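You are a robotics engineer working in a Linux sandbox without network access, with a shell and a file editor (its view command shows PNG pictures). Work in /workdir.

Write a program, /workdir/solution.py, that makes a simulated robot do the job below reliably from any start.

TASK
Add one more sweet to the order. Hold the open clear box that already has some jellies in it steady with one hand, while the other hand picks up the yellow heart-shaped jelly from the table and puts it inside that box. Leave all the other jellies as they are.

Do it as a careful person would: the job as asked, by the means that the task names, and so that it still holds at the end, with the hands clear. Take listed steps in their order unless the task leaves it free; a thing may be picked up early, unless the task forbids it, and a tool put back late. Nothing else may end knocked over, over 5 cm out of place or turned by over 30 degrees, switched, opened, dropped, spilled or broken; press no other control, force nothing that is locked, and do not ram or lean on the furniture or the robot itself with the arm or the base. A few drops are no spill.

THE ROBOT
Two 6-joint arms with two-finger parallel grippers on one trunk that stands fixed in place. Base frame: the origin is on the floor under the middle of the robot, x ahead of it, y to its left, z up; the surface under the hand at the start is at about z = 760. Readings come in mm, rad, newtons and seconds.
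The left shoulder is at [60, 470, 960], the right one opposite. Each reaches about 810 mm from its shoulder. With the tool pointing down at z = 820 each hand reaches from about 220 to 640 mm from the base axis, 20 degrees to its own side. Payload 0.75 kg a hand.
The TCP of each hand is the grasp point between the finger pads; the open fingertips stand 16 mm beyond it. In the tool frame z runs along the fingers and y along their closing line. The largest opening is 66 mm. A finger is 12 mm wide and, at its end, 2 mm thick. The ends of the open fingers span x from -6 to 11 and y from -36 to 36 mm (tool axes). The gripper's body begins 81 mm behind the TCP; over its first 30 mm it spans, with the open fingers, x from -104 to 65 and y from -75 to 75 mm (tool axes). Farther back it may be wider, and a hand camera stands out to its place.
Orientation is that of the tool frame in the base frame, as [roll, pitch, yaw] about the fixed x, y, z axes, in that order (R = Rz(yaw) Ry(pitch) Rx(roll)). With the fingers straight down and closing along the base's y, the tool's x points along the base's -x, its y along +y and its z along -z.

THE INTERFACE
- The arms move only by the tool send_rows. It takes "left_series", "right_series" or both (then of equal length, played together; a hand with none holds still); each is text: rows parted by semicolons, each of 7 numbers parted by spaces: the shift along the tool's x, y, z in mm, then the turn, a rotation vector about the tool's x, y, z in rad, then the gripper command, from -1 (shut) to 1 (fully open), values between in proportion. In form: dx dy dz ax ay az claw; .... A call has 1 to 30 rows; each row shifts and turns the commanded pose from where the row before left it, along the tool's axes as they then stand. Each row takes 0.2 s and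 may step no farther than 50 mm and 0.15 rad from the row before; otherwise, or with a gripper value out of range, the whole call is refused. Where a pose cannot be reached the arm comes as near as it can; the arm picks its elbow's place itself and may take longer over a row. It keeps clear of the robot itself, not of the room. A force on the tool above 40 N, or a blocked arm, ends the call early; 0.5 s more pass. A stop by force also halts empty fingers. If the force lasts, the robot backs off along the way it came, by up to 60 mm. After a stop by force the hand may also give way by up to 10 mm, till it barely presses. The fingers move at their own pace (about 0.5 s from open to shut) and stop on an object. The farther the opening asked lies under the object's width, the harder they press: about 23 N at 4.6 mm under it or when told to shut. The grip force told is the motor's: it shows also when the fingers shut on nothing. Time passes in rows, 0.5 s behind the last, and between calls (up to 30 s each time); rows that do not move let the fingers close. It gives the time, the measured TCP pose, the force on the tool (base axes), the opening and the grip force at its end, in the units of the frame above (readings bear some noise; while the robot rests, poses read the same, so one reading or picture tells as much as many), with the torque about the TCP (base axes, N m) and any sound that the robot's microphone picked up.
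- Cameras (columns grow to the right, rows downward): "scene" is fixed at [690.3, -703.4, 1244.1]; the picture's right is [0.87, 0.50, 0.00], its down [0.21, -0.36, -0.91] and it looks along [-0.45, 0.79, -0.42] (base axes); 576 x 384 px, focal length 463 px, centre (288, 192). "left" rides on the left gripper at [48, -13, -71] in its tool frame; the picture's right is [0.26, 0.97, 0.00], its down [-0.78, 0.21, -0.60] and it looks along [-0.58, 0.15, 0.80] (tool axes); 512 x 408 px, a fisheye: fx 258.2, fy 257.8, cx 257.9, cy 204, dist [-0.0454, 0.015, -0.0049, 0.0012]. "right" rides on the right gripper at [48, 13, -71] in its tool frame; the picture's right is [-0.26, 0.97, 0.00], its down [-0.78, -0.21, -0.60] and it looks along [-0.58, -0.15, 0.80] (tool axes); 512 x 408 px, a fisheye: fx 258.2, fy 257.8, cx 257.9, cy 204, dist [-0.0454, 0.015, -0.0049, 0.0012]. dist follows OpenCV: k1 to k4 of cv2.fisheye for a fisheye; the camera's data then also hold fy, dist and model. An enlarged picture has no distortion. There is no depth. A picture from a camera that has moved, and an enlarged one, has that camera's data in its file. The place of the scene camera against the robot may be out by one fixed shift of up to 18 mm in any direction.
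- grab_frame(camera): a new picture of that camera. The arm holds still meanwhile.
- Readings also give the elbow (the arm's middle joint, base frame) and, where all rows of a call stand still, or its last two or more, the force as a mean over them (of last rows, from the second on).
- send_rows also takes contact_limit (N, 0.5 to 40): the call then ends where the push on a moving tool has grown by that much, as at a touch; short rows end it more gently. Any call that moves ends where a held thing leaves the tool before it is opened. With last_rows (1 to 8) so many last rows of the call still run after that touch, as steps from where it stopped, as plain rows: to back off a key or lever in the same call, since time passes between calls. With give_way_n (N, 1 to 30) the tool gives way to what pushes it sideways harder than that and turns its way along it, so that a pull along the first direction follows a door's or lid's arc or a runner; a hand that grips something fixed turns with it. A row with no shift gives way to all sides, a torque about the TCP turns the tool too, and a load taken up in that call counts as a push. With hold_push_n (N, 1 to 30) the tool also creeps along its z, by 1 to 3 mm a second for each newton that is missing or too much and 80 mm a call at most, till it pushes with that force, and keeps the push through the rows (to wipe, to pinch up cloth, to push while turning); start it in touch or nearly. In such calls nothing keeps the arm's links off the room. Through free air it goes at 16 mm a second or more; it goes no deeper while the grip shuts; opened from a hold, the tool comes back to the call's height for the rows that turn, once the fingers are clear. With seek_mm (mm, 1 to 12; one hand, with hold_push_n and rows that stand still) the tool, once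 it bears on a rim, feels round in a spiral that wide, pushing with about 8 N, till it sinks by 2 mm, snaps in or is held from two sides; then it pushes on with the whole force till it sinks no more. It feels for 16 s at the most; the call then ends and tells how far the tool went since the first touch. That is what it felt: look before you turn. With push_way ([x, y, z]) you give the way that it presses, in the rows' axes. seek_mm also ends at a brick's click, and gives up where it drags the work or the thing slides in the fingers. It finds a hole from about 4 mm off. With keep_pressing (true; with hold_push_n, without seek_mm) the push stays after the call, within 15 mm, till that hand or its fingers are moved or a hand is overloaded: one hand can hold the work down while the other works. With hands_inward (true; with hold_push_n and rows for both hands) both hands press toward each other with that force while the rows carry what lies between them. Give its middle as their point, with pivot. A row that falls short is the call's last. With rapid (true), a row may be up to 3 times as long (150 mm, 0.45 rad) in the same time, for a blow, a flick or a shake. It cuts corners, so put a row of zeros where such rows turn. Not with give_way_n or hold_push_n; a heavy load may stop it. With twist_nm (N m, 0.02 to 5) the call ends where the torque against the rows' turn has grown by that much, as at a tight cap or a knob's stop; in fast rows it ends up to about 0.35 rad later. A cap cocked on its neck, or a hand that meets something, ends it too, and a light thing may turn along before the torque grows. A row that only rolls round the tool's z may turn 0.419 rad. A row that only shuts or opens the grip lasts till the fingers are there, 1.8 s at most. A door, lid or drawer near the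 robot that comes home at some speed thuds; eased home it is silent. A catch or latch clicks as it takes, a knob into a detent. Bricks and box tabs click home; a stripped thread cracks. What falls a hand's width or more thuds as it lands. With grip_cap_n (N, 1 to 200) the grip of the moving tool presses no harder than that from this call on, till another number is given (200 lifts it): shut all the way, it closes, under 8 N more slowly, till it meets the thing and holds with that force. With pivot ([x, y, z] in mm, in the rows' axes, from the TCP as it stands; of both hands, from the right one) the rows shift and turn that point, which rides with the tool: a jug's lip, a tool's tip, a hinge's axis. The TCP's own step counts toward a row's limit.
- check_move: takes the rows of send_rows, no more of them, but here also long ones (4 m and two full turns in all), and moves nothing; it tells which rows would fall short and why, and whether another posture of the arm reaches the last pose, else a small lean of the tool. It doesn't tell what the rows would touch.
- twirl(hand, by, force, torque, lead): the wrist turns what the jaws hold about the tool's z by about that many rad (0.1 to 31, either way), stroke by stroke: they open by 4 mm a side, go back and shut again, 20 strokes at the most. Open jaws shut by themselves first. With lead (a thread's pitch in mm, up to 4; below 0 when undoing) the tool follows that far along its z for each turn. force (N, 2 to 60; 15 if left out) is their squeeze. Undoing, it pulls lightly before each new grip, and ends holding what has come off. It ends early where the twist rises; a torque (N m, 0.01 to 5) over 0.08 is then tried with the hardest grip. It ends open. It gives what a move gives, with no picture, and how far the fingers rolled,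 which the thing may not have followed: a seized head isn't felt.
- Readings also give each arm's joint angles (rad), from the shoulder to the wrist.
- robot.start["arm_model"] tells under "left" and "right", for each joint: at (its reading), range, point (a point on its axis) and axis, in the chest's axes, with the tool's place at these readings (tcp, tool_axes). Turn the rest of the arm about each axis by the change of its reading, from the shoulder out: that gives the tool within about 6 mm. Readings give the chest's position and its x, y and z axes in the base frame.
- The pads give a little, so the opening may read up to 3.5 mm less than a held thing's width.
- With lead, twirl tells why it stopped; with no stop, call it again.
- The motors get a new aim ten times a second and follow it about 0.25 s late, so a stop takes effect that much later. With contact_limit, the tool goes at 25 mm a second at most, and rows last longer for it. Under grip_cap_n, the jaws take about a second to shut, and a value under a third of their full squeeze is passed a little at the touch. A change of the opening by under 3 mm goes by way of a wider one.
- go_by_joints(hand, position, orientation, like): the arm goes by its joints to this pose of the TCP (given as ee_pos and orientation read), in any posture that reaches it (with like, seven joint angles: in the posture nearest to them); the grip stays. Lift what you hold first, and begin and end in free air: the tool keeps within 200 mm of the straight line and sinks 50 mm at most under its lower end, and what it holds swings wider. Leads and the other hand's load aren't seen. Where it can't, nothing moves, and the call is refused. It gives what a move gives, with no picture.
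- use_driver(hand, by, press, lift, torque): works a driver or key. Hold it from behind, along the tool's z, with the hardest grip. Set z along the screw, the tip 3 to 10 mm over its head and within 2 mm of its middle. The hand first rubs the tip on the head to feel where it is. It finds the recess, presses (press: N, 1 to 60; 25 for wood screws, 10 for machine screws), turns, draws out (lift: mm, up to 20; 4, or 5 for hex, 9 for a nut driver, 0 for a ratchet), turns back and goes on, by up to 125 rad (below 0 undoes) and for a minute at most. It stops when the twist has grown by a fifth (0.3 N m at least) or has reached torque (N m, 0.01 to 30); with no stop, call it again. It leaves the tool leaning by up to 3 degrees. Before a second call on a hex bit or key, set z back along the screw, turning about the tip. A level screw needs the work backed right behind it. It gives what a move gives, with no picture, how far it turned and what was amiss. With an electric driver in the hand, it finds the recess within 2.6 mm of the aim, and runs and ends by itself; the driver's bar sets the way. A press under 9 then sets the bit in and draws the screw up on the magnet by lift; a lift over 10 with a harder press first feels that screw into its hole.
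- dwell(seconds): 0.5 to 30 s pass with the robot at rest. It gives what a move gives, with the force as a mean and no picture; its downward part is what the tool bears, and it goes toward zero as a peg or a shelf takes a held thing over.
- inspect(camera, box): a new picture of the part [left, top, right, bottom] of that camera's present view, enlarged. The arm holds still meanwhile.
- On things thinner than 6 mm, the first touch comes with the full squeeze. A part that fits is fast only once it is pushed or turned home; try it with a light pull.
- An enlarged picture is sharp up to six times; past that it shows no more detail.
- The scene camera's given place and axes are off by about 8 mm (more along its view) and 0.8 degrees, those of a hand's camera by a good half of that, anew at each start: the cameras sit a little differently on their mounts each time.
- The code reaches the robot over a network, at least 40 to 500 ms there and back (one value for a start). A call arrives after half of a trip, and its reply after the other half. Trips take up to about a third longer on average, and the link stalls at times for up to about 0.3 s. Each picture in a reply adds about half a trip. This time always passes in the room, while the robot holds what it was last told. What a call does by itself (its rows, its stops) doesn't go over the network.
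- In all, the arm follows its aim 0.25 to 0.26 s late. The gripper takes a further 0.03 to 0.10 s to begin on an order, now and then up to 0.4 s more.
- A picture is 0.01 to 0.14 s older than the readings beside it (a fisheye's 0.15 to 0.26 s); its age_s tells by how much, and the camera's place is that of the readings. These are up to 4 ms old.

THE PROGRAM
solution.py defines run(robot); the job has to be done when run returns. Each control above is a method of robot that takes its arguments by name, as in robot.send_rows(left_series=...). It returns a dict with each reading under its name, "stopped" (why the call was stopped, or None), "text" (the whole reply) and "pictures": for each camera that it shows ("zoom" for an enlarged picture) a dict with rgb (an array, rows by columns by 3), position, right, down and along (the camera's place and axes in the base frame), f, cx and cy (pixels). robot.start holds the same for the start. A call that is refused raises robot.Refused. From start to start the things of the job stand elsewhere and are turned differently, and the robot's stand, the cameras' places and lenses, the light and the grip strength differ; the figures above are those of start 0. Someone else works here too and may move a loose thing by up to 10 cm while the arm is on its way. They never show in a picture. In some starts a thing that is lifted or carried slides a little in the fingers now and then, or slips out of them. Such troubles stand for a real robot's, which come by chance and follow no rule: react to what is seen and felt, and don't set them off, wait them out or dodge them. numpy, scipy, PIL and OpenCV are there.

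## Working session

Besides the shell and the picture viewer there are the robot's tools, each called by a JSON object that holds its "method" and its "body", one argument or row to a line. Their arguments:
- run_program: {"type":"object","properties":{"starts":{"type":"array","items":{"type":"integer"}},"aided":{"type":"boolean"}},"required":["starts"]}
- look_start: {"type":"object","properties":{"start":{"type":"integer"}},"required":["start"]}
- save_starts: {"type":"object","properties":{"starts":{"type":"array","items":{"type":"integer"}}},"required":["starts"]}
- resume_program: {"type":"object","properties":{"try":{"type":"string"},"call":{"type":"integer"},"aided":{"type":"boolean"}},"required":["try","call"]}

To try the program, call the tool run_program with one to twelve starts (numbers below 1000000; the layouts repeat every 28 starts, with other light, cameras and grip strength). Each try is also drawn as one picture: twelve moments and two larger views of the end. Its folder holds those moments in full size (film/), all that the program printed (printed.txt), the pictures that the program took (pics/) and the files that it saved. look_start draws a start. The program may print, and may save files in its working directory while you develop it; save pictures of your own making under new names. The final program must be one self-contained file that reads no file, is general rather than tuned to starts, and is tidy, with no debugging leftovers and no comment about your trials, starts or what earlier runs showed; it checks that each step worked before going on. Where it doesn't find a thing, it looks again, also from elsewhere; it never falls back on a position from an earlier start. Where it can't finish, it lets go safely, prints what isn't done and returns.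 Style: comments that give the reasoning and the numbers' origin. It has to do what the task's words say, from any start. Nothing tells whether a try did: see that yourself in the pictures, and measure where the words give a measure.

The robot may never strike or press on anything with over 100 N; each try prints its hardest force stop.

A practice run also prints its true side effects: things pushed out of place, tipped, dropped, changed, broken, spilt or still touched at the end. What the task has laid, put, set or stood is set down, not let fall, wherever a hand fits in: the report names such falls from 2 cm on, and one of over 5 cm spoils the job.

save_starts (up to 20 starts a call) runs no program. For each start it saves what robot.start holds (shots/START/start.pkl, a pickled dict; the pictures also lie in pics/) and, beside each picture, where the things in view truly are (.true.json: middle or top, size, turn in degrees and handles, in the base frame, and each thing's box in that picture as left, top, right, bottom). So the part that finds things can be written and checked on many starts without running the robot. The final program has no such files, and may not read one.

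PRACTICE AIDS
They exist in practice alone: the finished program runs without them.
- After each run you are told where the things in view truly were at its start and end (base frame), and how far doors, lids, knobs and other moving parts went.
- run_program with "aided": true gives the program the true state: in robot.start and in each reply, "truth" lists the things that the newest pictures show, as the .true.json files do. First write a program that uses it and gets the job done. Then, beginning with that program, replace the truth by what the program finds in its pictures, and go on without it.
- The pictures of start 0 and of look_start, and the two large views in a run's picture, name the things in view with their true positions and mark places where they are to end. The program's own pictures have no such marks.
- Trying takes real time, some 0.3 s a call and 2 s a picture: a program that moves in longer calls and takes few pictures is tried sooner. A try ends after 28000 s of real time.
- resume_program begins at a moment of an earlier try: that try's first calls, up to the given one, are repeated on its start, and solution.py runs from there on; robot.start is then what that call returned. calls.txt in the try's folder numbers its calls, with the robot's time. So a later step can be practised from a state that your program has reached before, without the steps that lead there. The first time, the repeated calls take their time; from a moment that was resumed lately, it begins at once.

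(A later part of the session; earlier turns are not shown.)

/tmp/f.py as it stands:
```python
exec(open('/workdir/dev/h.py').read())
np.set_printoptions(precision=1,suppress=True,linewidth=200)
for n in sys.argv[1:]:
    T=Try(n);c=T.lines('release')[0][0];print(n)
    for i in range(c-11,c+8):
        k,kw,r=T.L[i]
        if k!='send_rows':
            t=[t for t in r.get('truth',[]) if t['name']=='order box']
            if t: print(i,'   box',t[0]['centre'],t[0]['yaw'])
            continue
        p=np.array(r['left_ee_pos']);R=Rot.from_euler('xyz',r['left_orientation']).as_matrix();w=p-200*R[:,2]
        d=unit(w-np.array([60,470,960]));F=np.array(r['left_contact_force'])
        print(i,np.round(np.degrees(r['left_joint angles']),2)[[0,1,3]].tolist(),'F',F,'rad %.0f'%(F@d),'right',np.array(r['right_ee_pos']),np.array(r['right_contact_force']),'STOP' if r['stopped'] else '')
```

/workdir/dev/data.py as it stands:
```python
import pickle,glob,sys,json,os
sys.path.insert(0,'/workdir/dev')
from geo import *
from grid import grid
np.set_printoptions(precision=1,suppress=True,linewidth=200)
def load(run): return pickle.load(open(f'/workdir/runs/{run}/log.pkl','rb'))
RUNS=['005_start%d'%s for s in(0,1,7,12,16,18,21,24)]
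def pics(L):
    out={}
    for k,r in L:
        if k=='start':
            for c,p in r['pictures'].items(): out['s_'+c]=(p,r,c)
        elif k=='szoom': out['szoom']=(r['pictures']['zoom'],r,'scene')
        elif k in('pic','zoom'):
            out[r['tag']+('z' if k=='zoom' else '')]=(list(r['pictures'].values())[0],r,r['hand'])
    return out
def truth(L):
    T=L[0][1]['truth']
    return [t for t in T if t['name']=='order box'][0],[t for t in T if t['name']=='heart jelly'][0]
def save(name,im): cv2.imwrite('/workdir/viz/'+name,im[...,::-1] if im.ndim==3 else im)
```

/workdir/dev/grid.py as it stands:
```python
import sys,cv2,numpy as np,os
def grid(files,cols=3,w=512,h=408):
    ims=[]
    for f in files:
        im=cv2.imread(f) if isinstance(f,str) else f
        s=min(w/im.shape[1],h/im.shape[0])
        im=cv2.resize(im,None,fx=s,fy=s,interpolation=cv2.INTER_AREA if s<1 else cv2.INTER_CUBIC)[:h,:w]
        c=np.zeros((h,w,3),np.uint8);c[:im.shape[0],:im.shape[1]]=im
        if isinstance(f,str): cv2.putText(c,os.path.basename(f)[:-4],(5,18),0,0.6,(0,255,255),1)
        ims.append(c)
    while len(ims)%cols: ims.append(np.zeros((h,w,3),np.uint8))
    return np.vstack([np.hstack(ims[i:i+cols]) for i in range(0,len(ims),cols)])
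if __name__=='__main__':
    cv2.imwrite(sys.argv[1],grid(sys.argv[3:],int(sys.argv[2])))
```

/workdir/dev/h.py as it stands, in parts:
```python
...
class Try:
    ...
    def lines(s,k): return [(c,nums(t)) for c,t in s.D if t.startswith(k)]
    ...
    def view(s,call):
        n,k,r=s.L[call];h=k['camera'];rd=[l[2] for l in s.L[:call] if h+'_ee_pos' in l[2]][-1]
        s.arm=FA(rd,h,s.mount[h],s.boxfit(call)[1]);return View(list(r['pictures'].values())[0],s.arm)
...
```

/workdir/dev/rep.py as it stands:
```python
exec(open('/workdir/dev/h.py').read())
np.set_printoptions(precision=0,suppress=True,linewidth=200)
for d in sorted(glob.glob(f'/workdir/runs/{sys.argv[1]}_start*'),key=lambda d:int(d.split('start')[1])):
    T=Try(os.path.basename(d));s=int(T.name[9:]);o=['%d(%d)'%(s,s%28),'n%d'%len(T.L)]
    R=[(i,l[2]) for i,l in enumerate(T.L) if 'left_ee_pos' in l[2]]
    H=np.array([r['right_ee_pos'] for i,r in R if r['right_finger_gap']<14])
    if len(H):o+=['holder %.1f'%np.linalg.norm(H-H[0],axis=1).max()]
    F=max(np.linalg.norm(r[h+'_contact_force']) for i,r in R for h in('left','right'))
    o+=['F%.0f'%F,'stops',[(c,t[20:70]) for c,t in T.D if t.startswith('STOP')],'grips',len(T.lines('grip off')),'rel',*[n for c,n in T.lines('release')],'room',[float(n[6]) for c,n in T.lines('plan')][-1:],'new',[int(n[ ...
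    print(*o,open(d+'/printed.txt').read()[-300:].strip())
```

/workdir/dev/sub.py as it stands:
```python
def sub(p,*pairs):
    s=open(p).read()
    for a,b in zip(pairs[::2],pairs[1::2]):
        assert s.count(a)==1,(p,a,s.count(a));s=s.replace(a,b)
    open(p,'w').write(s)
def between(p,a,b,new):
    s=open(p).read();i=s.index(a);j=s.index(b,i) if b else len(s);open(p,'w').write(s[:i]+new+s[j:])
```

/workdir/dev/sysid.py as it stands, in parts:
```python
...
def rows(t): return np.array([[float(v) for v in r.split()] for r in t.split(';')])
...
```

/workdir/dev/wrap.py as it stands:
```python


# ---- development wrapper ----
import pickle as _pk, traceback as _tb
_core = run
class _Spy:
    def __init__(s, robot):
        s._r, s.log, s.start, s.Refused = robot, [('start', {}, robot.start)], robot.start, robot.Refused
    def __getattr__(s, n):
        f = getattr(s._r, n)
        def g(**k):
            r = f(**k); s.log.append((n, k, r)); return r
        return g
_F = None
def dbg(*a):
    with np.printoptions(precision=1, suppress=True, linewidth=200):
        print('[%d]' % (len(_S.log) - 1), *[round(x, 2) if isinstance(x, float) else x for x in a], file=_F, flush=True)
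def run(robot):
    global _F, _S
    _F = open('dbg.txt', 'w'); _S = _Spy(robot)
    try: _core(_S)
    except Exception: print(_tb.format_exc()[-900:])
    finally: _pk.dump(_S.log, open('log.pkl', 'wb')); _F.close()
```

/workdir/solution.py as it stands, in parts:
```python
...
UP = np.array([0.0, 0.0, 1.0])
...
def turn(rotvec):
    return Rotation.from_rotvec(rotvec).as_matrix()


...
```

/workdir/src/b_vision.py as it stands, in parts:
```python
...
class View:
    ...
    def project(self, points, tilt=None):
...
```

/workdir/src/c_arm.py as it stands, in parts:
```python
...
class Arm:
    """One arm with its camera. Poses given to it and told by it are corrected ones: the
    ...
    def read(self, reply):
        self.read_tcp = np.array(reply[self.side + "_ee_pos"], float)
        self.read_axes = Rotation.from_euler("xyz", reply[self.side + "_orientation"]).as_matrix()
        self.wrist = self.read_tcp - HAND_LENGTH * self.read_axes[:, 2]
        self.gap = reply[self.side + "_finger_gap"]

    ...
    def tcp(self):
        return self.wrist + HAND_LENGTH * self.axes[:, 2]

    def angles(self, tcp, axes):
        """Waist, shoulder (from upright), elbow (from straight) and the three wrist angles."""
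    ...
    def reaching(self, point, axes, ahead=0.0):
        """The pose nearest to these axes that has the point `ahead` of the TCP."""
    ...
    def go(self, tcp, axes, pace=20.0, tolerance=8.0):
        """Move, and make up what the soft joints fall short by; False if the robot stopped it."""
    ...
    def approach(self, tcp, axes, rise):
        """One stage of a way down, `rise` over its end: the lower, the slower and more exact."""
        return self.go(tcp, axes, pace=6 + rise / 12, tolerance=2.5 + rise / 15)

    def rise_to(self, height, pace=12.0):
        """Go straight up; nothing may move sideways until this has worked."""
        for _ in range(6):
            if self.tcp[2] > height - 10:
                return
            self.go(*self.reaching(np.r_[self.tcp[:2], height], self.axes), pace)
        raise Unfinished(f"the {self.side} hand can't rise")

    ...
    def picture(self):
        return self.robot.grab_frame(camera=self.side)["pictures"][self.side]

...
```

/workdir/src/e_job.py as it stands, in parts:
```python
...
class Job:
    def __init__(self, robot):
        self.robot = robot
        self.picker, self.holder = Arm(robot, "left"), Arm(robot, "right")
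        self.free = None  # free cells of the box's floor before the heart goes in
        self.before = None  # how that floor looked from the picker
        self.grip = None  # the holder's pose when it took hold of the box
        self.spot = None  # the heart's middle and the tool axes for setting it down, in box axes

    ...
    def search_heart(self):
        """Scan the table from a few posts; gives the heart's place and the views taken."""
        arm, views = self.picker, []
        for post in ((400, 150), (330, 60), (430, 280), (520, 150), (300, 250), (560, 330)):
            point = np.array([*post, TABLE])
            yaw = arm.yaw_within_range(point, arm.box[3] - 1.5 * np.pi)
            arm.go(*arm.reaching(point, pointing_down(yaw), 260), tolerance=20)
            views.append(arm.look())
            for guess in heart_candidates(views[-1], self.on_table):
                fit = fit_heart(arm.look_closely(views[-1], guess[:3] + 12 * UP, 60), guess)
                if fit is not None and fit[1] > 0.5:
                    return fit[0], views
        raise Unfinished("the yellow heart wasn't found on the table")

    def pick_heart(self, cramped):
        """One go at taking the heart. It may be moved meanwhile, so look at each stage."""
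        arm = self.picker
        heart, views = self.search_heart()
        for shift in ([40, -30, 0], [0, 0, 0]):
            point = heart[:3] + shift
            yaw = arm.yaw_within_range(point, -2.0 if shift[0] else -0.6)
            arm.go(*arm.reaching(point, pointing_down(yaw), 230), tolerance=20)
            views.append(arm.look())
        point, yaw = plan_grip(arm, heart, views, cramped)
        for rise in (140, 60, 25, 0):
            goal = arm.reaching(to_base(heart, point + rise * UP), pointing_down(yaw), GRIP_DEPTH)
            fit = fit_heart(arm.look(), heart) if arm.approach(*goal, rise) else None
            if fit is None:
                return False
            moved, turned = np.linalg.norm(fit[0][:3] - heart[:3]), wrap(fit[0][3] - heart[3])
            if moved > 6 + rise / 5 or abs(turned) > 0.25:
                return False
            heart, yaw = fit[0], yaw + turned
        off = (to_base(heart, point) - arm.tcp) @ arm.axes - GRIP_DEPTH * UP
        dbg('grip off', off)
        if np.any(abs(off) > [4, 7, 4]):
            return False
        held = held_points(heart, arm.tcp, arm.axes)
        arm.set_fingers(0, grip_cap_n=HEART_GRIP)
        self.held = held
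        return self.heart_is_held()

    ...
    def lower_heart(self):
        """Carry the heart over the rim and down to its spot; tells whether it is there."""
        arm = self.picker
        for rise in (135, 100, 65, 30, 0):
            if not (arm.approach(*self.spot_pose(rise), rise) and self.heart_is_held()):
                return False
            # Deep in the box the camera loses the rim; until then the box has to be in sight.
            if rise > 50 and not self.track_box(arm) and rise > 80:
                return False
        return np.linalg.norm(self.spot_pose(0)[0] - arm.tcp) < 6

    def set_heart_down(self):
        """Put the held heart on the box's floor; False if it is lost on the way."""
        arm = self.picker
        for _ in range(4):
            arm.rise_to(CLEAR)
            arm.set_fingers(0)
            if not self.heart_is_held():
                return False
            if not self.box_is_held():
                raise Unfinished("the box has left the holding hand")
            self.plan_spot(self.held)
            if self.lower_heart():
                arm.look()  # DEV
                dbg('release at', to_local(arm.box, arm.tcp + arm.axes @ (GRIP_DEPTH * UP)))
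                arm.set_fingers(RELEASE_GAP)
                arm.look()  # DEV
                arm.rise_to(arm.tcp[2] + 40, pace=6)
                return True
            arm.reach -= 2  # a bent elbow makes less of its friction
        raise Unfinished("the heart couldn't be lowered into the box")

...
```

{"method": "run_program", "body": {
  "starts": [109,105,119,32,33,34,35,36,37,38,39,40]
}}

```text
start 109: the program ran to its end; ended at 145 s after 64 calls; force stops 0; side effects: none; picture: runs/018_start109/film.png
truly, at the start (base frame, mm): order box middle [480.0, -97.0, 808.0], turned 55.0 degrees; heart jelly middle [402.0, 187.0, 769.0]; box lid middle [530.0, -790.0, 858.0], turned 90.0 degrees; spare box middle [530.0, -790.0, 808.0], turned 90.0 degrees; daisy jelly middle [485.0, -46.0, 792.0]; flower jelly middle [577.0, 79.0, 794.0]; heart jelly middle [485.0, -46.0, 772.0]; ring jelly middle [577.0, 78.0, 774.0]; flower jelly middle [417.0, -116.0, 793.0]; flower jelly middle [456.0, -86.0, 772.0]; order box lid middle [669.0, 75.0, 870.0], turned 118.0 degrees; shell jelly middle [595.0, 26.0, 794.0]; swirl jelly middle [417.0, -116.0, 774.0]; dahlia jelly middle [626.0, 100.0, 795.0]; heart jelly middle [577.0, -557.0, 772.0]; cash box lid middle [560.0, -982.0, 821.0], turned to -0.0 degrees (shut 0.0, open 105.0)
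truly, at the end (base frame, mm): order box middle [480.0, -98.0, 808.0], turned 54.0 degrees; heart jelly middle [443.0, -40.0, 772.0]; flower jelly middle [417.0, -117.0, 793.0]; swirl jelly middle [417.0, -117.0, 774.0]; star jelly middle [463.0, -148.0, 773.0]; dessert fork middle [475.0, -305.0, 764.0], turned 76.0 degrees; shell jelly middle [501.0, -117.0, 794.0]; ring jelly middle [506.0, -182.0, 774.0]; flower jelly middle [456.0, -87.0, 772.0]; rose jelly middle [503.0, -118.0, 773.0]; daisy jelly middle [485.0, -47.0, 792.0]; daisy jelly middle [547.0, -150.0, 772.0]; barcode sticker middle [590.0, -146.0, 806.0], turned 62.0 degrees; heart jelly middle [485.0, -47.0, 772.0]; dahlia jelly middle [533.0, -75.0, 773.0]; flower jelly middle [577.0, 79.0, 794.0]
truly, parts that move: cash box lid turns from 0 (shut) to 105 (open) degrees: -0 at the start, -0 to -0 on the way, -0 at the end

start 105: the program ran to its end; ended at 179 s after 76 calls; force stops 0; side effects: none; picture: runs/018_start105/film.png
truly, at the start (base frame, mm): order box middle [480.0, -197.0, 808.0], turned 55.0 degrees; heart jelly middle [480.0, 140.0, 769.0]; flower jelly middle [417.0, -216.0, 793.0]; swirl jelly middle [417.0, -216.0, 774.0]; shell jelly middle [501.0, -216.0, 794.0]; daisy jelly middle [485.0, -146.0, 792.0]; flower jelly middle [456.0, -186.0, 772.0]; star jelly middle [463.0, -246.0, 773.0]; heart jelly middle [485.0, -146.0, 772.0]; rose jelly middle [503.0, -217.0, 773.0]; ring jelly middle [507.0, -280.0, 774.0]; dahlia jelly middle [533.0, -174.0, 773.0]; daisy jelly middle [547.0, -248.0, 772.0]; barcode sticker middle [590.0, -245.0, 806.0], turned 62.0 degrees; flower jelly middle [578.0, -205.0, 772.0]; dessert fork middle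 [475.0, -405.0, 764.0], turned 76.0 degrees
truly, at the end (base frame, mm): order box middle [476.0, -198.0, 808.0], turned 57.0 degrees; heart jelly middle [439.0, -150.0, 772.0]; flower jelly middle [414.0, -219.0, 793.0]; swirl jelly middle [414.0, -219.0, 774.0]; shell jelly middle [498.0, -216.0, 794.0]; flower jelly middle [452.0, -187.0, 772.0]; star jelly middle [461.0, -247.0, 773.0]; daisy jelly middle [480.0, -146.0, 792.0]; heart jelly middle [480.0, -147.0, 772.0]; rose jelly middle [500.0, -217.0, 773.0]; ring jelly middle [506.0, -280.0, 774.0]; dahlia jelly middle [528.0, -172.0, 773.0]; daisy jelly middle [545.0, -246.0, 772.0]; barcode sticker middle [588.0, -240.0, 806.0], turned 64.0 degrees; dessert fork middle [475.0, -405.0, 764.0], turned 76.0 degrees; flower jelly middle [574.0, -201.0, 772.0]

start 119: the program ran to its end; ended at 146 s after 60 calls; force stops 0; side effects: none; picture: runs/018_start119/film.png
truly, at the start (base frame, mm): order box middle [430.0, -47.0, 808.0], turned 55.0 degrees; heart jelly middle [392.0, 160.0, 769.0]; flower jelly middle [367.0, -66.0, 793.0]; swirl jelly middle [367.0, -66.0, 774.0]; shell jelly middle [451.0, -66.0, 794.0]; star jelly middle [413.0, -96.0, 773.0]; flower jelly middle [406.0, -36.0, 772.0]; ring jelly middle [457.0, -130.0, 774.0]; daisy jelly middle [435.0, 4.0, 792.0]; rose jelly middle [453.0, -67.0, 773.0]; flower jelly middle [527.0, 129.0, 794.0]; order box lid middle [619.0, 125.0, 870.0], turned 118.0 degrees; heart jelly middle [435.0, 4.0, 772.0]; barcode sticker middle [540.0, -95.0, 806.0], turned 62.0 degrees; daisy jelly middle [497.0, -98.0, 772.0]; ring jelly middle [527.0, 128.0, 774.0]
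truly, at the end (base frame, mm): order box middle [430.0, -48.0, 808.0], turned 55.0 degrees; heart jelly middle [387.0, 25.0, 772.0]; dessert fork middle [425.0, -255.0, 764.0], turned 76.0 degrees; flower jelly middle [367.0, -66.0, 793.0]; ring jelly middle [457.0, -130.0, 774.0]; star jelly middle [414.0, -96.0, 773.0]; swirl jelly middle [368.0, -67.0, 774.0]; shell jelly middle [452.0, -66.0, 794.0]; crumpled tissue middle [509.0, -322.0, 772.0]; flower jelly middle [527.0, 129.0, 794.0]; rose jelly middle [454.0, -67.0, 773.0]; barcode sticker middle [541.0, -95.0, 806.0], turned 62.0 degrees; daisy jelly middle [498.0, -99.0, 772.0]; flower jelly middle [407.0, -36.0, 772.0]; ring jelly middle [527.0, 128.0, 774.0]; order box lid middle [619.0, 125.0, 870.0], turned 118.0 degrees

start 32: the program ran to its end; ended at 139 s after 59 calls; force stops 0; side effects: none; picture: runs/018_start32/film.png
truly, at the start (base frame, mm): order box middle [430.0, -147.0, 808.0], turned 55.0 degrees; heart jelly middle [358.0, 172.0, 769.0]; flower jelly middle [367.0, -166.0, 793.0]; shell jelly middle [451.0, -166.0, 794.0]; swirl jelly middle [367.0, -166.0, 774.0]; star jelly middle [413.0, -196.0, 773.0]; ring jelly middle [457.0, -230.0, 774.0]; flower jelly middle [406.0, -136.0, 772.0]; daisy jelly middle [435.0, -96.0, 792.0]; rose jelly middle [453.0, -167.0, 773.0]; barcode sticker middle [540.0, -195.0, 806.0], turned 62.0 degrees; daisy jelly middle [497.0, -198.0, 772.0]; heart jelly middle [435.0, -96.0, 772.0]; dessert fork middle [425.0, -355.0, 764.0], turned 76.0 degrees; dahlia jelly middle [483.0, -124.0, 773.0]; flower jelly middle [528.0, -155.0, 772.0]
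truly, at the end (base frame, mm): order box middle [431.0, -146.0, 808.0], turned 55.0 degrees; heart jelly middle [390.0, -98.0, 772.0]; flower jelly middle [368.0, -165.0, 793.0]; swirl jelly middle [368.0, -166.0, 774.0]; star jelly middle [415.0, -195.0, 773.0]; shell jelly middle [453.0, -165.0, 794.0]; flower jelly middle [408.0, -135.0, 772.0]; ring jelly middle [458.0, -229.0, 774.0]; rose jelly middle [454.0, -166.0, 773.0]; daisy jelly middle [436.0, -95.0, 792.0]; dessert fork middle [425.0, -355.0, 764.0], turned 76.0 degrees; daisy jelly middle [499.0, -197.0, 772.0]; heart jelly middle [436.0, -95.0, 772.0]; barcode sticker middle [542.0, -193.0, 806.0], turned 62.0 degrees; dahlia jelly middle [484.0, -123.0, 773.0]; flower jelly middle [529.0, -153.0, 772.0]

start 33: the program ran to its end; ended at 164 s after 74 calls; force stops 0; side effects: none; picture: runs/018_start33/film.png
truly, at the start (base frame, mm): order box middle [480.0, -97.0, 808.0], turned 55.0 degrees; heart jelly middle [462.0, 227.0, 769.0]; flower jelly middle [417.0, -116.0, 793.0]; swirl jelly middle [417.0, -116.0, 774.0]; flower jelly middle [456.0, -86.0, 772.0]; shell jelly middle [501.0, -116.0, 794.0]; daisy jelly middle [485.0, -46.0, 792.0]; star jelly middle [463.0, -146.0, 773.0]; heart jelly middle [485.0, -46.0, 772.0]; rose jelly middle [503.0, -117.0, 773.0]; ring jelly middle [507.0, -180.0, 774.0]; dahlia jelly middle [533.0, -74.0, 773.0]; daisy jelly middle [547.0, -148.0, 772.0]; barcode sticker middle [590.0, -145.0, 806.0], turned 62.0 degrees; flower jelly middle [578.0, -105.0, 772.0]; dessert fork middle [475.0, -305.0, 764.0], turned 76.0 degrees
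truly, at the end (base frame, mm): order box middle [480.0, -99.0, 808.0], turned 54.0 degrees; heart jelly middle [435.0, -49.0, 772.0]; flower jelly middle [417.0, -117.0, 793.0]; swirl jelly middle [417.0, -117.0, 774.0]; star jelly middle [463.0, -148.0, 773.0]; shell jelly middle [501.0, -117.0, 794.0]; dessert fork middle [475.0, -305.0, 764.0], turned 76.0 degrees; ring jelly middle [506.0, -182.0, 774.0]; flower jelly middle [457.0, -87.0, 772.0]; rose jelly middle [503.0, -119.0, 773.0]; daisy jelly middle [485.0, -47.0, 792.0]; daisy jelly middle [547.0, -150.0, 772.0]; barcode sticker middle [590.0, -146.0, 806.0], turned 62.0 degrees; heart jelly middle [485.0, -47.0, 772.0]; dahlia jelly middle [534.0, -75.0, 773.0]; crumpled tissue middle [558.0, -372.0, 772.0]

start 34: the program ran to its end; ended at 163 s after 66 calls; force stops 0; side effects: none; picture: runs/018_start34/film.png
truly, at the start (base frame, mm): order box middle [430.0, -147.0, 808.0], turned 55.0 degrees; heart jelly middle [327.0, 136.0, 769.0]; flower jelly middle [367.0, -166.0, 793.0]; swirl jelly middle [367.0, -166.0, 774.0]; shell jelly middle [451.0, -166.0, 794.0]; daisy jelly middle [435.0, -96.0, 792.0]; flower jelly middle [406.0, -136.0, 772.0]; star jelly middle [413.0, -196.0, 773.0]; heart jelly middle [435.0, -96.0, 772.0]; rose jelly middle [453.0, -167.0, 773.0]; ring jelly middle [457.0, -230.0, 774.0]; dahlia jelly middle [483.0, -124.0, 773.0]; barcode sticker middle [540.0, -195.0, 806.0], turned 62.0 degrees; daisy jelly middle [497.0, -198.0, 772.0]; flower jelly middle [527.0, 29.0, 794.0]; flower jelly middle [528.0, -155.0, 772.0]
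truly, at the end (base frame, mm): order box middle [429.0, -144.0, 808.0], turned 55.0 degrees; heart jelly middle [389.0, -91.0, 772.0]; flower jelly middle [366.0, -163.0, 793.0]; swirl jelly middle [367.0, -163.0, 774.0]; star jelly middle [413.0, -193.0, 773.0]; shell jelly middle [450.0, -163.0, 794.0]; ring jelly middle [456.0, -227.0, 774.0]; flower jelly middle [406.0, -133.0, 772.0]; rose jelly middle [452.0, -164.0, 773.0]; daisy jelly middle [434.0, -93.0, 792.0]; dessert fork middle [425.0, -355.0, 764.0], turned 76.0 degrees; daisy jelly middle [497.0, -195.0, 772.0]; barcode sticker middle [540.0, -191.0, 806.0], turned 62.0 degrees; heart jelly middle [434.0, -93.0, 772.0]; dahlia jelly middle [482.0, -120.0, 773.0]; flower jelly middle [527.0, -151.0, 772.0]

start 35: the program ran to its end; ended at 168 s after 69 calls; force stops 0; side effects: none; picture: runs/018_start35/film.png
truly, at the start (base frame, mm): order box middle [430.0, -47.0, 808.0], turned 55.0 degrees; heart jelly middle [392.0, 160.0, 769.0]; flower jelly middle [367.0, -66.0, 793.0]; swirl jelly middle [367.0, -66.0, 774.0]; star jelly middle [413.0, -96.0, 773.0]; shell jelly middle [451.0, -66.0, 794.0]; daisy jelly middle [435.0, 4.0, 792.0]; flower jelly middle [406.0, -36.0, 772.0]; flower jelly middle [527.0, 129.0, 794.0]; ring jelly middle [457.0, -130.0, 774.0]; heart jelly middle [435.0, 4.0, 772.0]; rose jelly middle [453.0, -67.0, 773.0]; order box lid middle [619.0, 124.0, 870.0], turned 118.0 degrees; ring jelly middle [527.0, 128.0, 774.0]; shell jelly middle [545.0, 75.0, 794.0]; dessert fork middle [425.0, -255.0, 764.0], turned 76.0 degrees
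truly, at the end (base frame, mm): order box middle [429.0, -49.0, 808.0], turned 55.0 degrees; heart jelly middle [385.0, 27.0, 772.0]; dessert fork middle [425.0, -255.0, 764.0], turned 76.0 degrees; flower jelly middle [367.0, -67.0, 793.0]; ring jelly middle [457.0, -131.0, 774.0]; star jelly middle [413.0, -97.0, 773.0]; swirl jelly middle [367.0, -68.0, 774.0]; shell jelly middle [451.0, -67.0, 794.0]; crumpled tissue middle [508.0, -322.0, 772.0]; flower jelly middle [527.0, 129.0, 794.0]; rose jelly middle [453.0, -68.0, 773.0]; barcode sticker middle [540.0, -96.0, 806.0], turned 62.0 degrees; daisy jelly middle [497.0, -100.0, 772.0]; flower jelly middle [406.0, -37.0, 772.0]; ring jelly middle [527.0, 128.0, 774.0]; order box lid middle [619.0, 124.0, 870.0], turned 118.0 degrees

start 36: the program ran to its end; ended at 144 s after 61 calls; force stops 0; side effects: none; picture: runs/018_start36/film.png
truly, at the start (base frame, mm): order box middle [480.0, -97.0, 808.0], turned 55.0 degrees; heart jelly middle [481.0, 179.0, 769.0]; flower jelly middle [417.0, -116.0, 793.0]; swirl jelly middle [417.0, -116.0, 774.0]; flower jelly middle [456.0, -86.0, 772.0]; daisy jelly middle [485.0, -46.0, 792.0]; star jelly middle [463.0, -146.0, 773.0]; shell jelly middle [501.0, -116.0, 794.0]; heart jelly middle [485.0, -46.0, 772.0]; rose jelly middle [503.0, -117.0, 773.0]; ring jelly middle [507.0, -180.0, 774.0]; dahlia jelly middle [533.0, -74.0, 773.0]; daisy jelly middle [547.0, -148.0, 772.0]; barcode sticker middle [590.0, -145.0, 806.0], turned 62.0 degrees; dessert fork middle [475.0, -305.0, 764.0], turned 76.0 degrees; flower jelly middle [577.0, 79.0, 794.0]
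truly, at the end (base frame, mm): order box middle [481.0, -96.0, 808.0], turned 55.0 degrees; heart jelly middle [433.0, -49.0, 772.0]; flower jelly middle [418.0, -115.0, 793.0]; swirl jelly middle [418.0, -115.0, 774.0]; star jelly middle [464.0, -145.0, 773.0]; dessert fork middle [475.0, -305.0, 764.0], turned 76.0 degrees; shell jelly middle [502.0, -115.0, 794.0]; ring jelly middle [507.0, -180.0, 774.0]; flower jelly middle [457.0, -85.0, 772.0]; rose jelly middle [504.0, -116.0, 773.0]; daisy jelly middle [486.0, -45.0, 792.0]; daisy jelly middle [548.0, -148.0, 772.0]; barcode sticker middle [591.0, -144.0, 806.0], turned 62.0 degrees; heart jelly middle [486.0, -45.0, 772.0]; dahlia jelly middle [534.0, -73.0, 773.0]; flower jelly middle [577.0, 79.0, 794.0]

start 37: the program ran to its end; ended at 138 s after 60 calls; force stops 0; side effects: none; picture: runs/018_start37/film.png
truly, at the start (base frame, mm): order box middle [430.0, -47.0, 808.0], turned 55.0 degrees; heart jelly middle [403.0, 158.0, 769.0]; flower jelly middle [367.0, -66.0, 793.0]; daisy jelly middle [435.0, 4.0, 792.0]; heart jelly middle [435.0, 4.0, 772.0]; swirl jelly middle [367.0, -66.0, 774.0]; flower jelly middle [406.0, -36.0, 772.0]; star jelly middle [413.0, -96.0, 773.0]; shell jelly middle [451.0, -66.0, 794.0]; flower jelly middle [527.0, 129.0, 794.0]; ring jelly middle [457.0, -130.0, 774.0]; shell jelly middle [545.0, 75.0, 794.0]; dahlia jelly middle [483.0, -24.0, 773.0]; rose jelly middle [453.0, -67.0, 773.0]; ring jelly middle [527.0, 128.0, 774.0]; order box lid middle [619.0, 124.0, 870.0], turned 118.0 degrees
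truly, at the end (base frame, mm): order box middle [430.0, -47.0, 808.0], turned 54.0 degrees; heart jelly middle [384.0, 15.0, 772.0]; dessert fork middle [425.0, -255.0, 764.0], turned 76.0 degrees; flower jelly middle [367.0, -66.0, 793.0]; ring jelly middle [457.0, -131.0, 774.0]; star jelly middle [414.0, -97.0, 773.0]; shell jelly middle [452.0, -66.0, 794.0]; swirl jelly middle [368.0, -66.0, 774.0]; crumpled tissue middle [508.0, -322.0, 772.0]; flower jelly middle [527.0, 129.0, 794.0]; rose jelly middle [454.0, -67.0, 773.0]; barcode sticker middle [541.0, -95.0, 806.0], turned 62.0 degrees; daisy jelly middle [498.0, -99.0, 772.0]; flower jelly middle [407.0, -36.0, 772.0]; ring jelly middle [527.0, 128.0, 774.0]; daisy jelly middle [435.0, 4.0, 792.0]

start 38: the program ran to its end; ended at 146 s after 62 calls; force stops 0; side effects: none; picture: runs/018_start38/film.png
truly, at the start (base frame, mm): order box middle [430.0, -147.0, 808.0], turned 55.0 degrees; heart jelly middle [397.0, 138.0, 769.0]; flower jelly middle [367.0, -166.0, 793.0]; swirl jelly middle [367.0, -166.0, 774.0]; shell jelly middle [451.0, -166.0, 794.0]; star jelly middle [413.0, -196.0, 773.0]; flower jelly middle [406.0, -136.0, 772.0]; daisy jelly middle [435.0, -96.0, 792.0]; rose jelly middle [453.0, -167.0, 773.0]; ring jelly middle [457.0, -230.0, 774.0]; heart jelly middle [435.0, -96.0, 772.0]; flower jelly middle [527.0, 29.0, 794.0]; barcode sticker middle [540.0, -195.0, 806.0], turned 62.0 degrees; daisy jelly middle [497.0, -198.0, 772.0]; dahlia jelly middle [483.0, -124.0, 773.0]; ring jelly middle [527.0, 28.0, 774.0]
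truly, at the end (base frame, mm): order box middle [430.0, -146.0, 808.0], turned 55.0 degrees; heart jelly middle [389.0, -94.0, 772.0]; flower jelly middle [367.0, -165.0, 793.0]; swirl jelly middle [368.0, -165.0, 774.0]; star jelly middle [414.0, -195.0, 773.0]; shell jelly middle [452.0, -165.0, 794.0]; ring jelly middle [458.0, -229.0, 774.0]; flower jelly middle [407.0, -135.0, 772.0]; rose jelly middle [454.0, -166.0, 773.0]; daisy jelly middle [435.0, -94.0, 792.0]; dessert fork middle [425.0, -355.0, 764.0], turned 76.0 degrees; barcode sticker middle [541.0, -193.0, 806.0], turned 62.0 degrees; daisy jelly middle [498.0, -197.0, 772.0]; heart jelly middle [435.0, -95.0, 772.0]; dahlia jelly middle [484.0, -123.0, 773.0]; flower jelly middle [528.0, -153.0, 772.0]

start 39: the program ran to its end; ended at 148 s after 59 calls; force stops 0; side effects: none; picture: runs/018_start39/film.png
truly, at the start (base frame, mm): order box middle [430.0, -147.0, 808.0], turned 55.0 degrees; heart jelly middle [341.0, 157.0, 769.0]; flower jelly middle [367.0, -166.0, 793.0]; swirl jelly middle [367.0, -166.0, 774.0]; shell jelly middle [451.0, -166.0, 794.0]; daisy jelly middle [435.0, -96.0, 792.0]; flower jelly middle [406.0, -136.0, 772.0]; star jelly middle [413.0, -196.0, 773.0]; heart jelly middle [435.0, -96.0, 772.0]; rose jelly middle [453.0, -167.0, 773.0]; ring jelly middle [457.0, -230.0, 774.0]; dahlia jelly middle [483.0, -124.0, 773.0]; barcode sticker middle [540.0, -195.0, 806.0], turned 62.0 degrees; daisy jelly middle [497.0, -198.0, 772.0]; flower jelly middle [528.0, -155.0, 772.0]; flower jelly middle [527.0, 29.0, 794.0]
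truly, at the end (base frame, mm): order box middle [430.0, -146.0, 808.0], turned 55.0 degrees; heart jelly middle [392.0, -95.0, 772.0]; flower jelly middle [367.0, -165.0, 793.0]; shell jelly middle [451.0, -165.0, 794.0]; star jelly middle [413.0, -195.0, 773.0]; swirl jelly middle [367.0, -165.0, 774.0]; ring jelly middle [456.0, -230.0, 774.0]; flower jelly middle [406.0, -135.0, 772.0]; rose jelly middle [453.0, -166.0, 773.0]; daisy jelly middle [435.0, -95.0, 792.0]; dessert fork middle [425.0, -355.0, 764.0], turned 76.0 degrees; barcode sticker middle [540.0, -194.0, 806.0], turned 62.0 degrees; daisy jelly middle [497.0, -198.0, 772.0]; heart jelly middle [435.0, -95.0, 772.0]; dahlia jelly middle [483.0, -123.0, 773.0]; flower jelly middle [528.0, -154.0, 772.0]

start 40: the program ran to its end; ended at 146 s after 61 calls; force stops 0; side effects: none; picture: runs/018_start40/film.png
truly, at the start (base frame, mm): order box middle [480.0, -97.0, 808.0], turned 55.0 degrees; heart jelly middle [380.0, 102.0, 769.0]; daisy jelly middle [485.0, -46.0, 792.0]; flower jelly middle [417.0, -116.0, 793.0]; heart jelly middle [485.0, -46.0, 772.0]; flower jelly middle [456.0, -86.0, 772.0]; flower jelly middle [577.0, 79.0, 794.0]; swirl jelly middle [417.0, -116.0, 774.0]; shell jelly middle [501.0, -116.0, 794.0]; ring jelly middle [577.0, 78.0, 774.0]; shell jelly middle [595.0, 25.0, 794.0]; dahlia jelly middle [533.0, -74.0, 773.0]; order box lid middle [669.0, 74.0, 870.0], turned 118.0 degrees; rose jelly middle [503.0, -117.0, 773.0]; ring jelly middle [595.0, 25.0, 774.0]; star jelly middle [463.0, -146.0, 773.0]
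truly, at the end (base frame, mm): order box middle [480.0, -96.0, 808.0], turned 54.0 degrees; heart jelly middle [444.0, -42.0, 772.0]; flower jelly middle [417.0, -114.0, 793.0]; swirl jelly middle [418.0, -115.0, 774.0]; star jelly middle [464.0, -145.0, 773.0]; dessert fork middle [475.0, -305.0, 764.0], turned 76.0 degrees; shell jelly middle [502.0, -115.0, 794.0]; ring jelly middle [507.0, -179.0, 774.0]; flower jelly middle [457.0, -85.0, 772.0]; rose jelly middle [504.0, -116.0, 773.0]; daisy jelly middle [486.0, -45.0, 792.0]; daisy jelly middle [548.0, -147.0, 772.0]; barcode sticker middle [591.0, -144.0, 806.0], turned 62.0 degrees; heart jelly middle [486.0, -45.0, 772.0]; dahlia jelly middle [534.0, -73.0, 773.0]; crumpled tissue middle [558.0, -372.0, 772.0]
```

```bash
cd /workdir && python dev/rep.py 015
```

```text
(no output)
```

```bash
cd /workdir && python dev/rep.py 018; for s in 33 35; do grep "heart\|grip\|fingers\|mount" runs/018_start$s/dbg.txt | cut -c1-70; done; cat > dev/gaps.py <<'E'
exec(open('/workdir/dev/h.py').read())
ims=[]
for d in sorted(glob.glob(f'/workdir/runs/{sys.argv[1]}_start*'),key=lambda d:int(d.split('start')[1])):
    T=Try(os.path.basename(d));c0=T.lines('grip off')[-1][0];c=T.lines('release')[-1][0]
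    cs=[i for i in range(c0+1,c+1) if T.L[i][0]=='grab_frame']
    for i in (cs[0],c):
        v=T.view(i);q=v.project(T.arm.read_tcp+10*T.arm.read_axes[:,2],np.zeros(3))
        im=cv2.getRectSubPix(v.lens['rgb'],(180,180),tuple(q));cv2.putText(im,f'{T.name[9:]}:{i}',(3,15),0,.5,(0,0,255),1);ims.append(im)
save('a.png',tile(ims,8,180,180))
E
python dev/gaps.py 018
```

```text
32(4) n60 holder 1.8 F30 stops [] grips 1 rel [ 7. 62. 28.] room [1.04] new [1660] 
33(5) n75 holder 0.7 F37 stops [] grips 1 rel [16. 66. 24.] room [3.06] new [1800] 
34(6) n67 holder 4.6 F37 stops [] grips 1 rel [13. 65. 23.] room [0.06] new [1708] 
35(7) n70 holder 1.1 F31 stops [] grips 1 rel [24. 77. 16.] room [3.54] new [2412] 
36(8) n62 holder 1.4 F32 stops [] grips 1 rel [17. 67. 18.] room [2.12] new [1780] 
37(9) n61 holder 1.7 F33 stops [] grips 1 rel [27. 73. 20.] room [5.46] new [2132] 
38(10) n63 holder 1.9 F33 stops [] grips 1 rel [12. 64. 26.] room [1.51] new [1708] 
39(11) n60 holder 1.3 F31 stops [] grips 1 rel [12. 63. 27.] room [1.9] new [1612] 
40(12) n62 holder 1.3 F35 stops [] grips 1 rel [15. 63. 20.] room [1.99] new [1628] 
105(21) n77 holder 61.3 F36 stops [] grips 1 rel [12. 63. 35.] room [-1.04] new [1536] 
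109(25) n65 holder 1.2 F35 stops [] grips 1 rel [20. 65. 21.] room [2.76] new [1664] 
119(7) n61 holder 1.9 F31 stops [] grips 1 rel [25. 75. 17.] room [5.41] new [2220] 
[0] mount left [ -3.8  -2.5 -10.1] 1.0
[0] mount right [-4.1  2.5  0.4] 1.0
[14] fingers right 20.0
[15] fingers right 8.0
[23] heart [453.3 226.4 762.2] 2.58 1.0 0.98 0.98 [97.8 38.9 36.7 35.6
[27] grip 1 -132.42 37.5
[27] grip 2 -42.42 8.0
[27] grip 3 47.58 15.52
[29] heart [448.3 229.5 765.5] 1.77 1.0 1.0 1.0 [100.   48.9  40.   24
[31] heart [448.1 225.5 762.9] 1.65 1.0 1.0 1.0 [100.   45.6  43.3  31
[33] heart [448.4 223.  761. ] 1.58 1.0 0.99 0.99 [98.9 42.2 40.  28.9
[35] heart [448.2 221.6 760.2] 1.49 1.0 0.99 0.99 [98.9 50.  44.4 31.1
[35] grip off [-1.2  2.2  1.2]
[36] fingers left 31.4
[38] fingers left 28.6
[51] fingers left 28.6
[63] fingers left 45.6
[72] fingers right 46.0
[0] mount left [-7.8  9.  15.6] 0.77
[2] mount left [-7.8  8.9 15.5] 0.73
[4] mount left [-7.9  9.3 16.1] 0.67
[6] mount left [-6.8  9.6 15.4] 0.73
[8] mount left [-8.   9.3 15.7] 0.82
[8] mount right [-0.8  1.4 -0.6] 0.98
[21] fingers right 19.8
[22] fingers right 8.0
[30] heart [394.9 166.8 761.1] 128.2 1.0 1.0 0.98 [100.   41.1  37.8  
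[34] grip 0 -96.8 5.67
[34] grip 1 -6.8 -1.96
[34] grip 2 83.2 5.48
[34] grip 3 -186.8 -2.26
[36] heart [393.8 164.8 762.9] 127.57 1.0 0.98 1.0 [97.8 43.3 42.2 36.
[38] heart [393.6 161.4 761.4] 126.92 1.0 0.99 1.0 [98.9 47.8 43.3 25.
[40] heart [393.4 160.1 760.5] 126.94 1.0 1.0 0.99 [100.   46.7  53.3 
[42] heart [393.4 158.8 760.1] 127.2 1.0 0.92 0.99 [92.2 52.2 91.1 44.
[42] grip off [-2.6  1.3 -0.9]
[43] fingers left 31.4
[45] fingers left 31.4
[58] fingers left 46.4
[67] fingers right 45.8
```

View /workdir/viz/a.png

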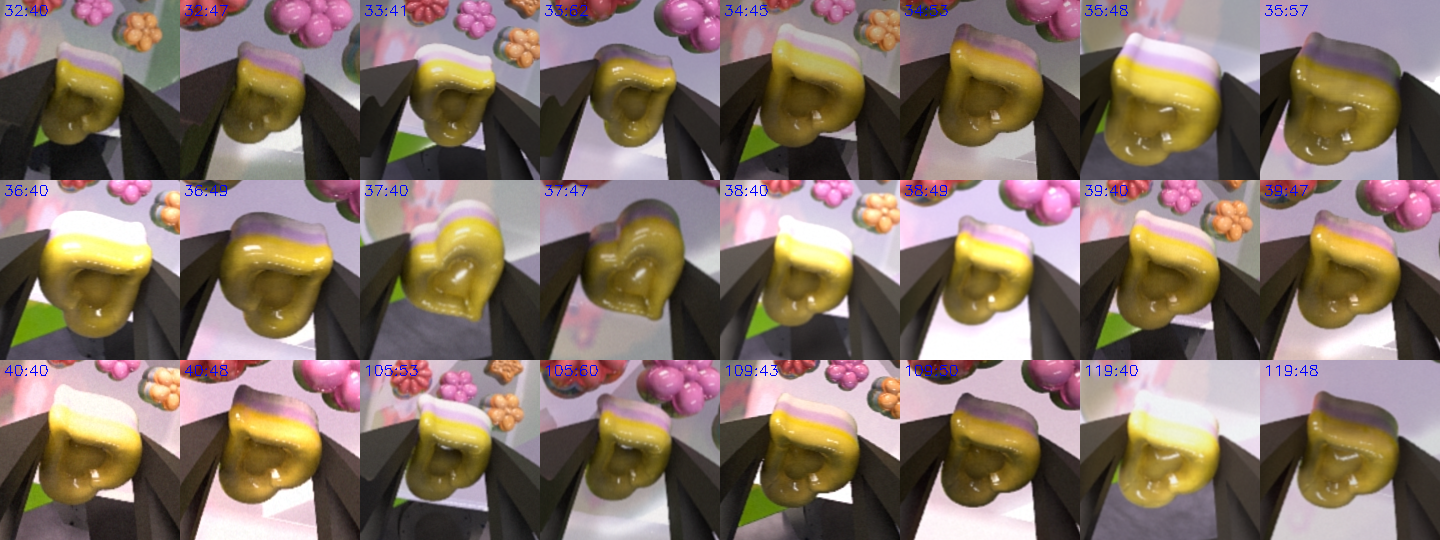

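```bash
cd /workdir && grep -v "free" runs/018_start33/dbg.txt | awk -F'[][]' '$2>=38 && $2<=64' | cut -c1-110; python /tmp/f.py 018_34 | cut -c1-120
```

```text
[38] fingers left 28.6
[38] plan [16.  66.  22.3] [-3.  14.4 88.6] 3.19 [-24.3 -19.2   4.2] [13.8 19.2 23.3]
[40]  go left [411.6 -40.4 929.8] [1.8 0.4 2.6] reach 588.4 28.6
[41] box [ 467.1 -100.7  761.3] [52.3  0.4  2.6] 0.4 0.82
[42]  go left [414.3 -42.1 894.7] [0.9 1.2 0.1] reach 588.6 28.6
[43] box [ 467.  -101.3  760.8] [52.   0.5  2.5] 0.29 1.0
[44]  go left [417.3 -44.  859.5] [ 0.1 -1.   2.9] reach 587.4 28.6
[45] box [ 466.7 -101.7  760.4] [51.9  0.6  2.3] 0.22 1.0
[46]  go left [419.6 -45.8 824.2] [-1.4  0.7 -3.5] reach 586.1 28.6
[47]  go left [421.9 -46.9 794.3] [ 1.4 -1.8  2.6] reach 587.8 28.6
[48]  go left [421.9 -46.9 794.3] [ 0.7  0.6 -3.6] reach 586.3 28.6
[49]  go left [421.9 -46.9 794.3] [-1.3  0.7 -5.8] reach 585.2 28.6
[50]  go left [420.5 -46.2 920. ] [-1.1  0.6 -4.2] reach 587.3 28.6
[51] fingers left 28.6
[51] plan [16.  66.  22.5] [-3.  15.  88.5] 3.06 [-24.3 -19.2   4.2] [13.8 19.2 23.3]
[52]  go left [411.  -40.9 928.9] [ 0.7 -1.1  5.2] reach 586.2 28.6
[53] box [ 467.  -101.3  761.5] [52.   0.4  2.7] 0.4 0.8
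[54]  go left [414.  -42.2 895.1] [-1.1  1.4  7.8] reach 585.5 28.6
[55] box [ 466.8 -101.8  760.8] [51.9  0.5  2.5] 0.31 1.0
[56]  go left [416.7 -44.1 859.6] [ 1.5  0.4 -0.6] reach 584.7 28.6
[57] box [ 466.5 -102.1  760.5] [51.9  0.5  2.3] 0.19 0.96
[58]  go left [419.2 -46.  824.5] [-1.6  0.9 -1.3] reach 584.3 28.6
[59]  go left [421.6 -47.2 794.6] [-0.9  1.3 -3.2] reach 584.6 28.6
[60]  go left [421.6 -47.2 794.6] [ 0.1  0.9 -6. ] reach 582.8 28.6
[61]  go left [421.6 -47.2 794.6] [ 0.1 -0.5  1.4] reach 584.1 28.6
[62] release at [15.6 65.6 23.9]
[63] fingers left 45.6
018_34
42 [57.18, 27.9, 75.8] F [-11.6  18.9  -4.4] rad -22 right [ 425.4 -256.7  852.8] [-1.2  0.3  5.8] 
43 [61.71, 43.32, 48.99] F [-13.5  28.5  -5.6] rad -32 right [ 425.4 -256.7  852.8] [-1.2 -0.1  6.7] 
44 [62.62, 49.39, 37.7] F [-16.   33.   -6.7] rad -37 right [ 425.4 -256.6  852.8] [ 0.6 -0.7  8.1] 
46 [62.62, 52.88, 37.82] F [-3.   4.3  4.3] rad -4 right [ 425.4 -256.6  852.8] [ 0.4 -0.6  6.8] 
48 [62.51, 55.52, 39.59] F [ 2.  -5.   4.8] rad 6 right [ 425.4 -256.6  852.8] [ 0.5 -0.5  6.3] 
50 [62.28, 58.73, 40.11] F [-1.4  1.1  3.9] rad -1 right [ 425.4 -256.6  852.7] [-0.1  0.7  6.1] 
51 [62.22, 61.99, 40.11] F [ 3.2 -7.   5.8] rad 8 right [ 425.5 -256.6  852.7] [-0.2  0.6  7.4] 
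52 [62.22, 61.71, 40.62] F [ 10.3 -21.   -2.6] rad 23 right [ 425.4 -256.6  852.7] [ 0.1 -0.9  7.5] 
54 [62.22, 61.42, 41.2] F [ 14.7 -30.6  -1.6] rad 34 right [ 425.4 -256.3  852.7] [0.2 0.1 6.3] 
56 [62.22, 58.9, 40.51] F [ 1.  -2.1 -8.7] rad 1 right [ 424.  -253.3  852.7] [-0.2  0.8  7.3] 
57 [62.22, 57.93, 40.68] F [ 13.7 -24.2  -4.6] rad 27 right [ 424.  -253.4  852.7] [-0.1  1.9  6.1] 
58 [62.11, 50.31, 39.88] F [  7.4 -13.3  -4.2] rad 14 right [ 424.1 -253.6  852.7] [-1.7  2.4  8.5] 
59 [58.1, 40.11, 37.7] F [-2.1  1.7 -9.8] rad -7 right [ 424.2 -253.7  852.7] [-0.7  0.9  7.4] 
```

```bash
cd /workdir && python - <<'E'
exec(open('dev/sub.py').read())
sub('src/c_arm.py','''        """One stage of a way down, `rise` over its end: the lower, the slower and more exact."""
        return self.go(tcp, axes, pace=6 + rise / 12, tolerance=2.5 + rise / 15)''','''        """One stage of a way down, `rise` over its end: the lower, the slower and more exact.
        The joints stick and slip by some 3 mm, so a smaller miss isn't worth correcting."""
        return self.go(tcp, axes, pace=6 + rise / 12, tolerance=4.5 + rise / 20)''')
sub('src/e_job.py','''                arm.rise_to(arm.tcp[2] + 40, pace=6)
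''','''                away = turn(arm.box[3] * UP) @ [0, -6, 50]  # up, and a little off the near wall
                arm.go(*arm.reaching(arm.tcp + away, arm.axes), pace=6, tolerance=20)
''','- arm.tcp) < 6','- arm.tcp) < 7','[4, 7, 4]','[5, 7, 5]',
'if fit is not None and fit[1] > 0.5:','if fit is not None and (fit[1] > 0.5 or self.held is not None):',
'''        self.grip = None ''','''        self.held = None  # the heart's points in tool axes, from its last grip
        self.grip = None ''')
E
cat > dev/inject.py <<'E'

_send = Arm.send
_N = {'n': 0}
def _drop_send(self, rows, **o):
    if self.side == 'left' and self.opening == 0 and 15 < self.gap < 45 and np.abs(rows).max() > 0:
        _N['n'] += 1
        rs = np.random.RandomState(int(self.robot.start['left_ee_pos'][2] * 10) % 1000)
        f = rs.uniform(*FRAC)
        if _N['n'] == 2:
            k = max(1, int(f * (len(rows) - 2)))
            ser = [" ".join("%.5f" % v for v in (*r, -1 if i < k - 2 else 0.17)) for i, r in enumerate(rows[:k])]
            ser += ['0 0 0 0 0 0 0.2'] * 4 + ['0 0 0 0 0 0 -1']
            while ser:
                m = len(ser) % 30 or 30
                self.read(self.robot.send_rows(left_series=';'.join(ser[:m]))); ser = ser[m:]
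            dbg('STOP injected drop .........', f, self.tcp, self.gap)
            self.aim, self.slack = self.angles(self.read_tcp, self.read_axes), np.zeros(6)
            return False
    return _send(self, rows, **o)
Arm.send = _drop_send
E
(cat src/[a-e]_*.py; echo "FRAC=(0.15,0.8)"; cat dev/inject.py dev/wrap.py) > solution.py; python -c "import solution"
```

```text
(no output)
```

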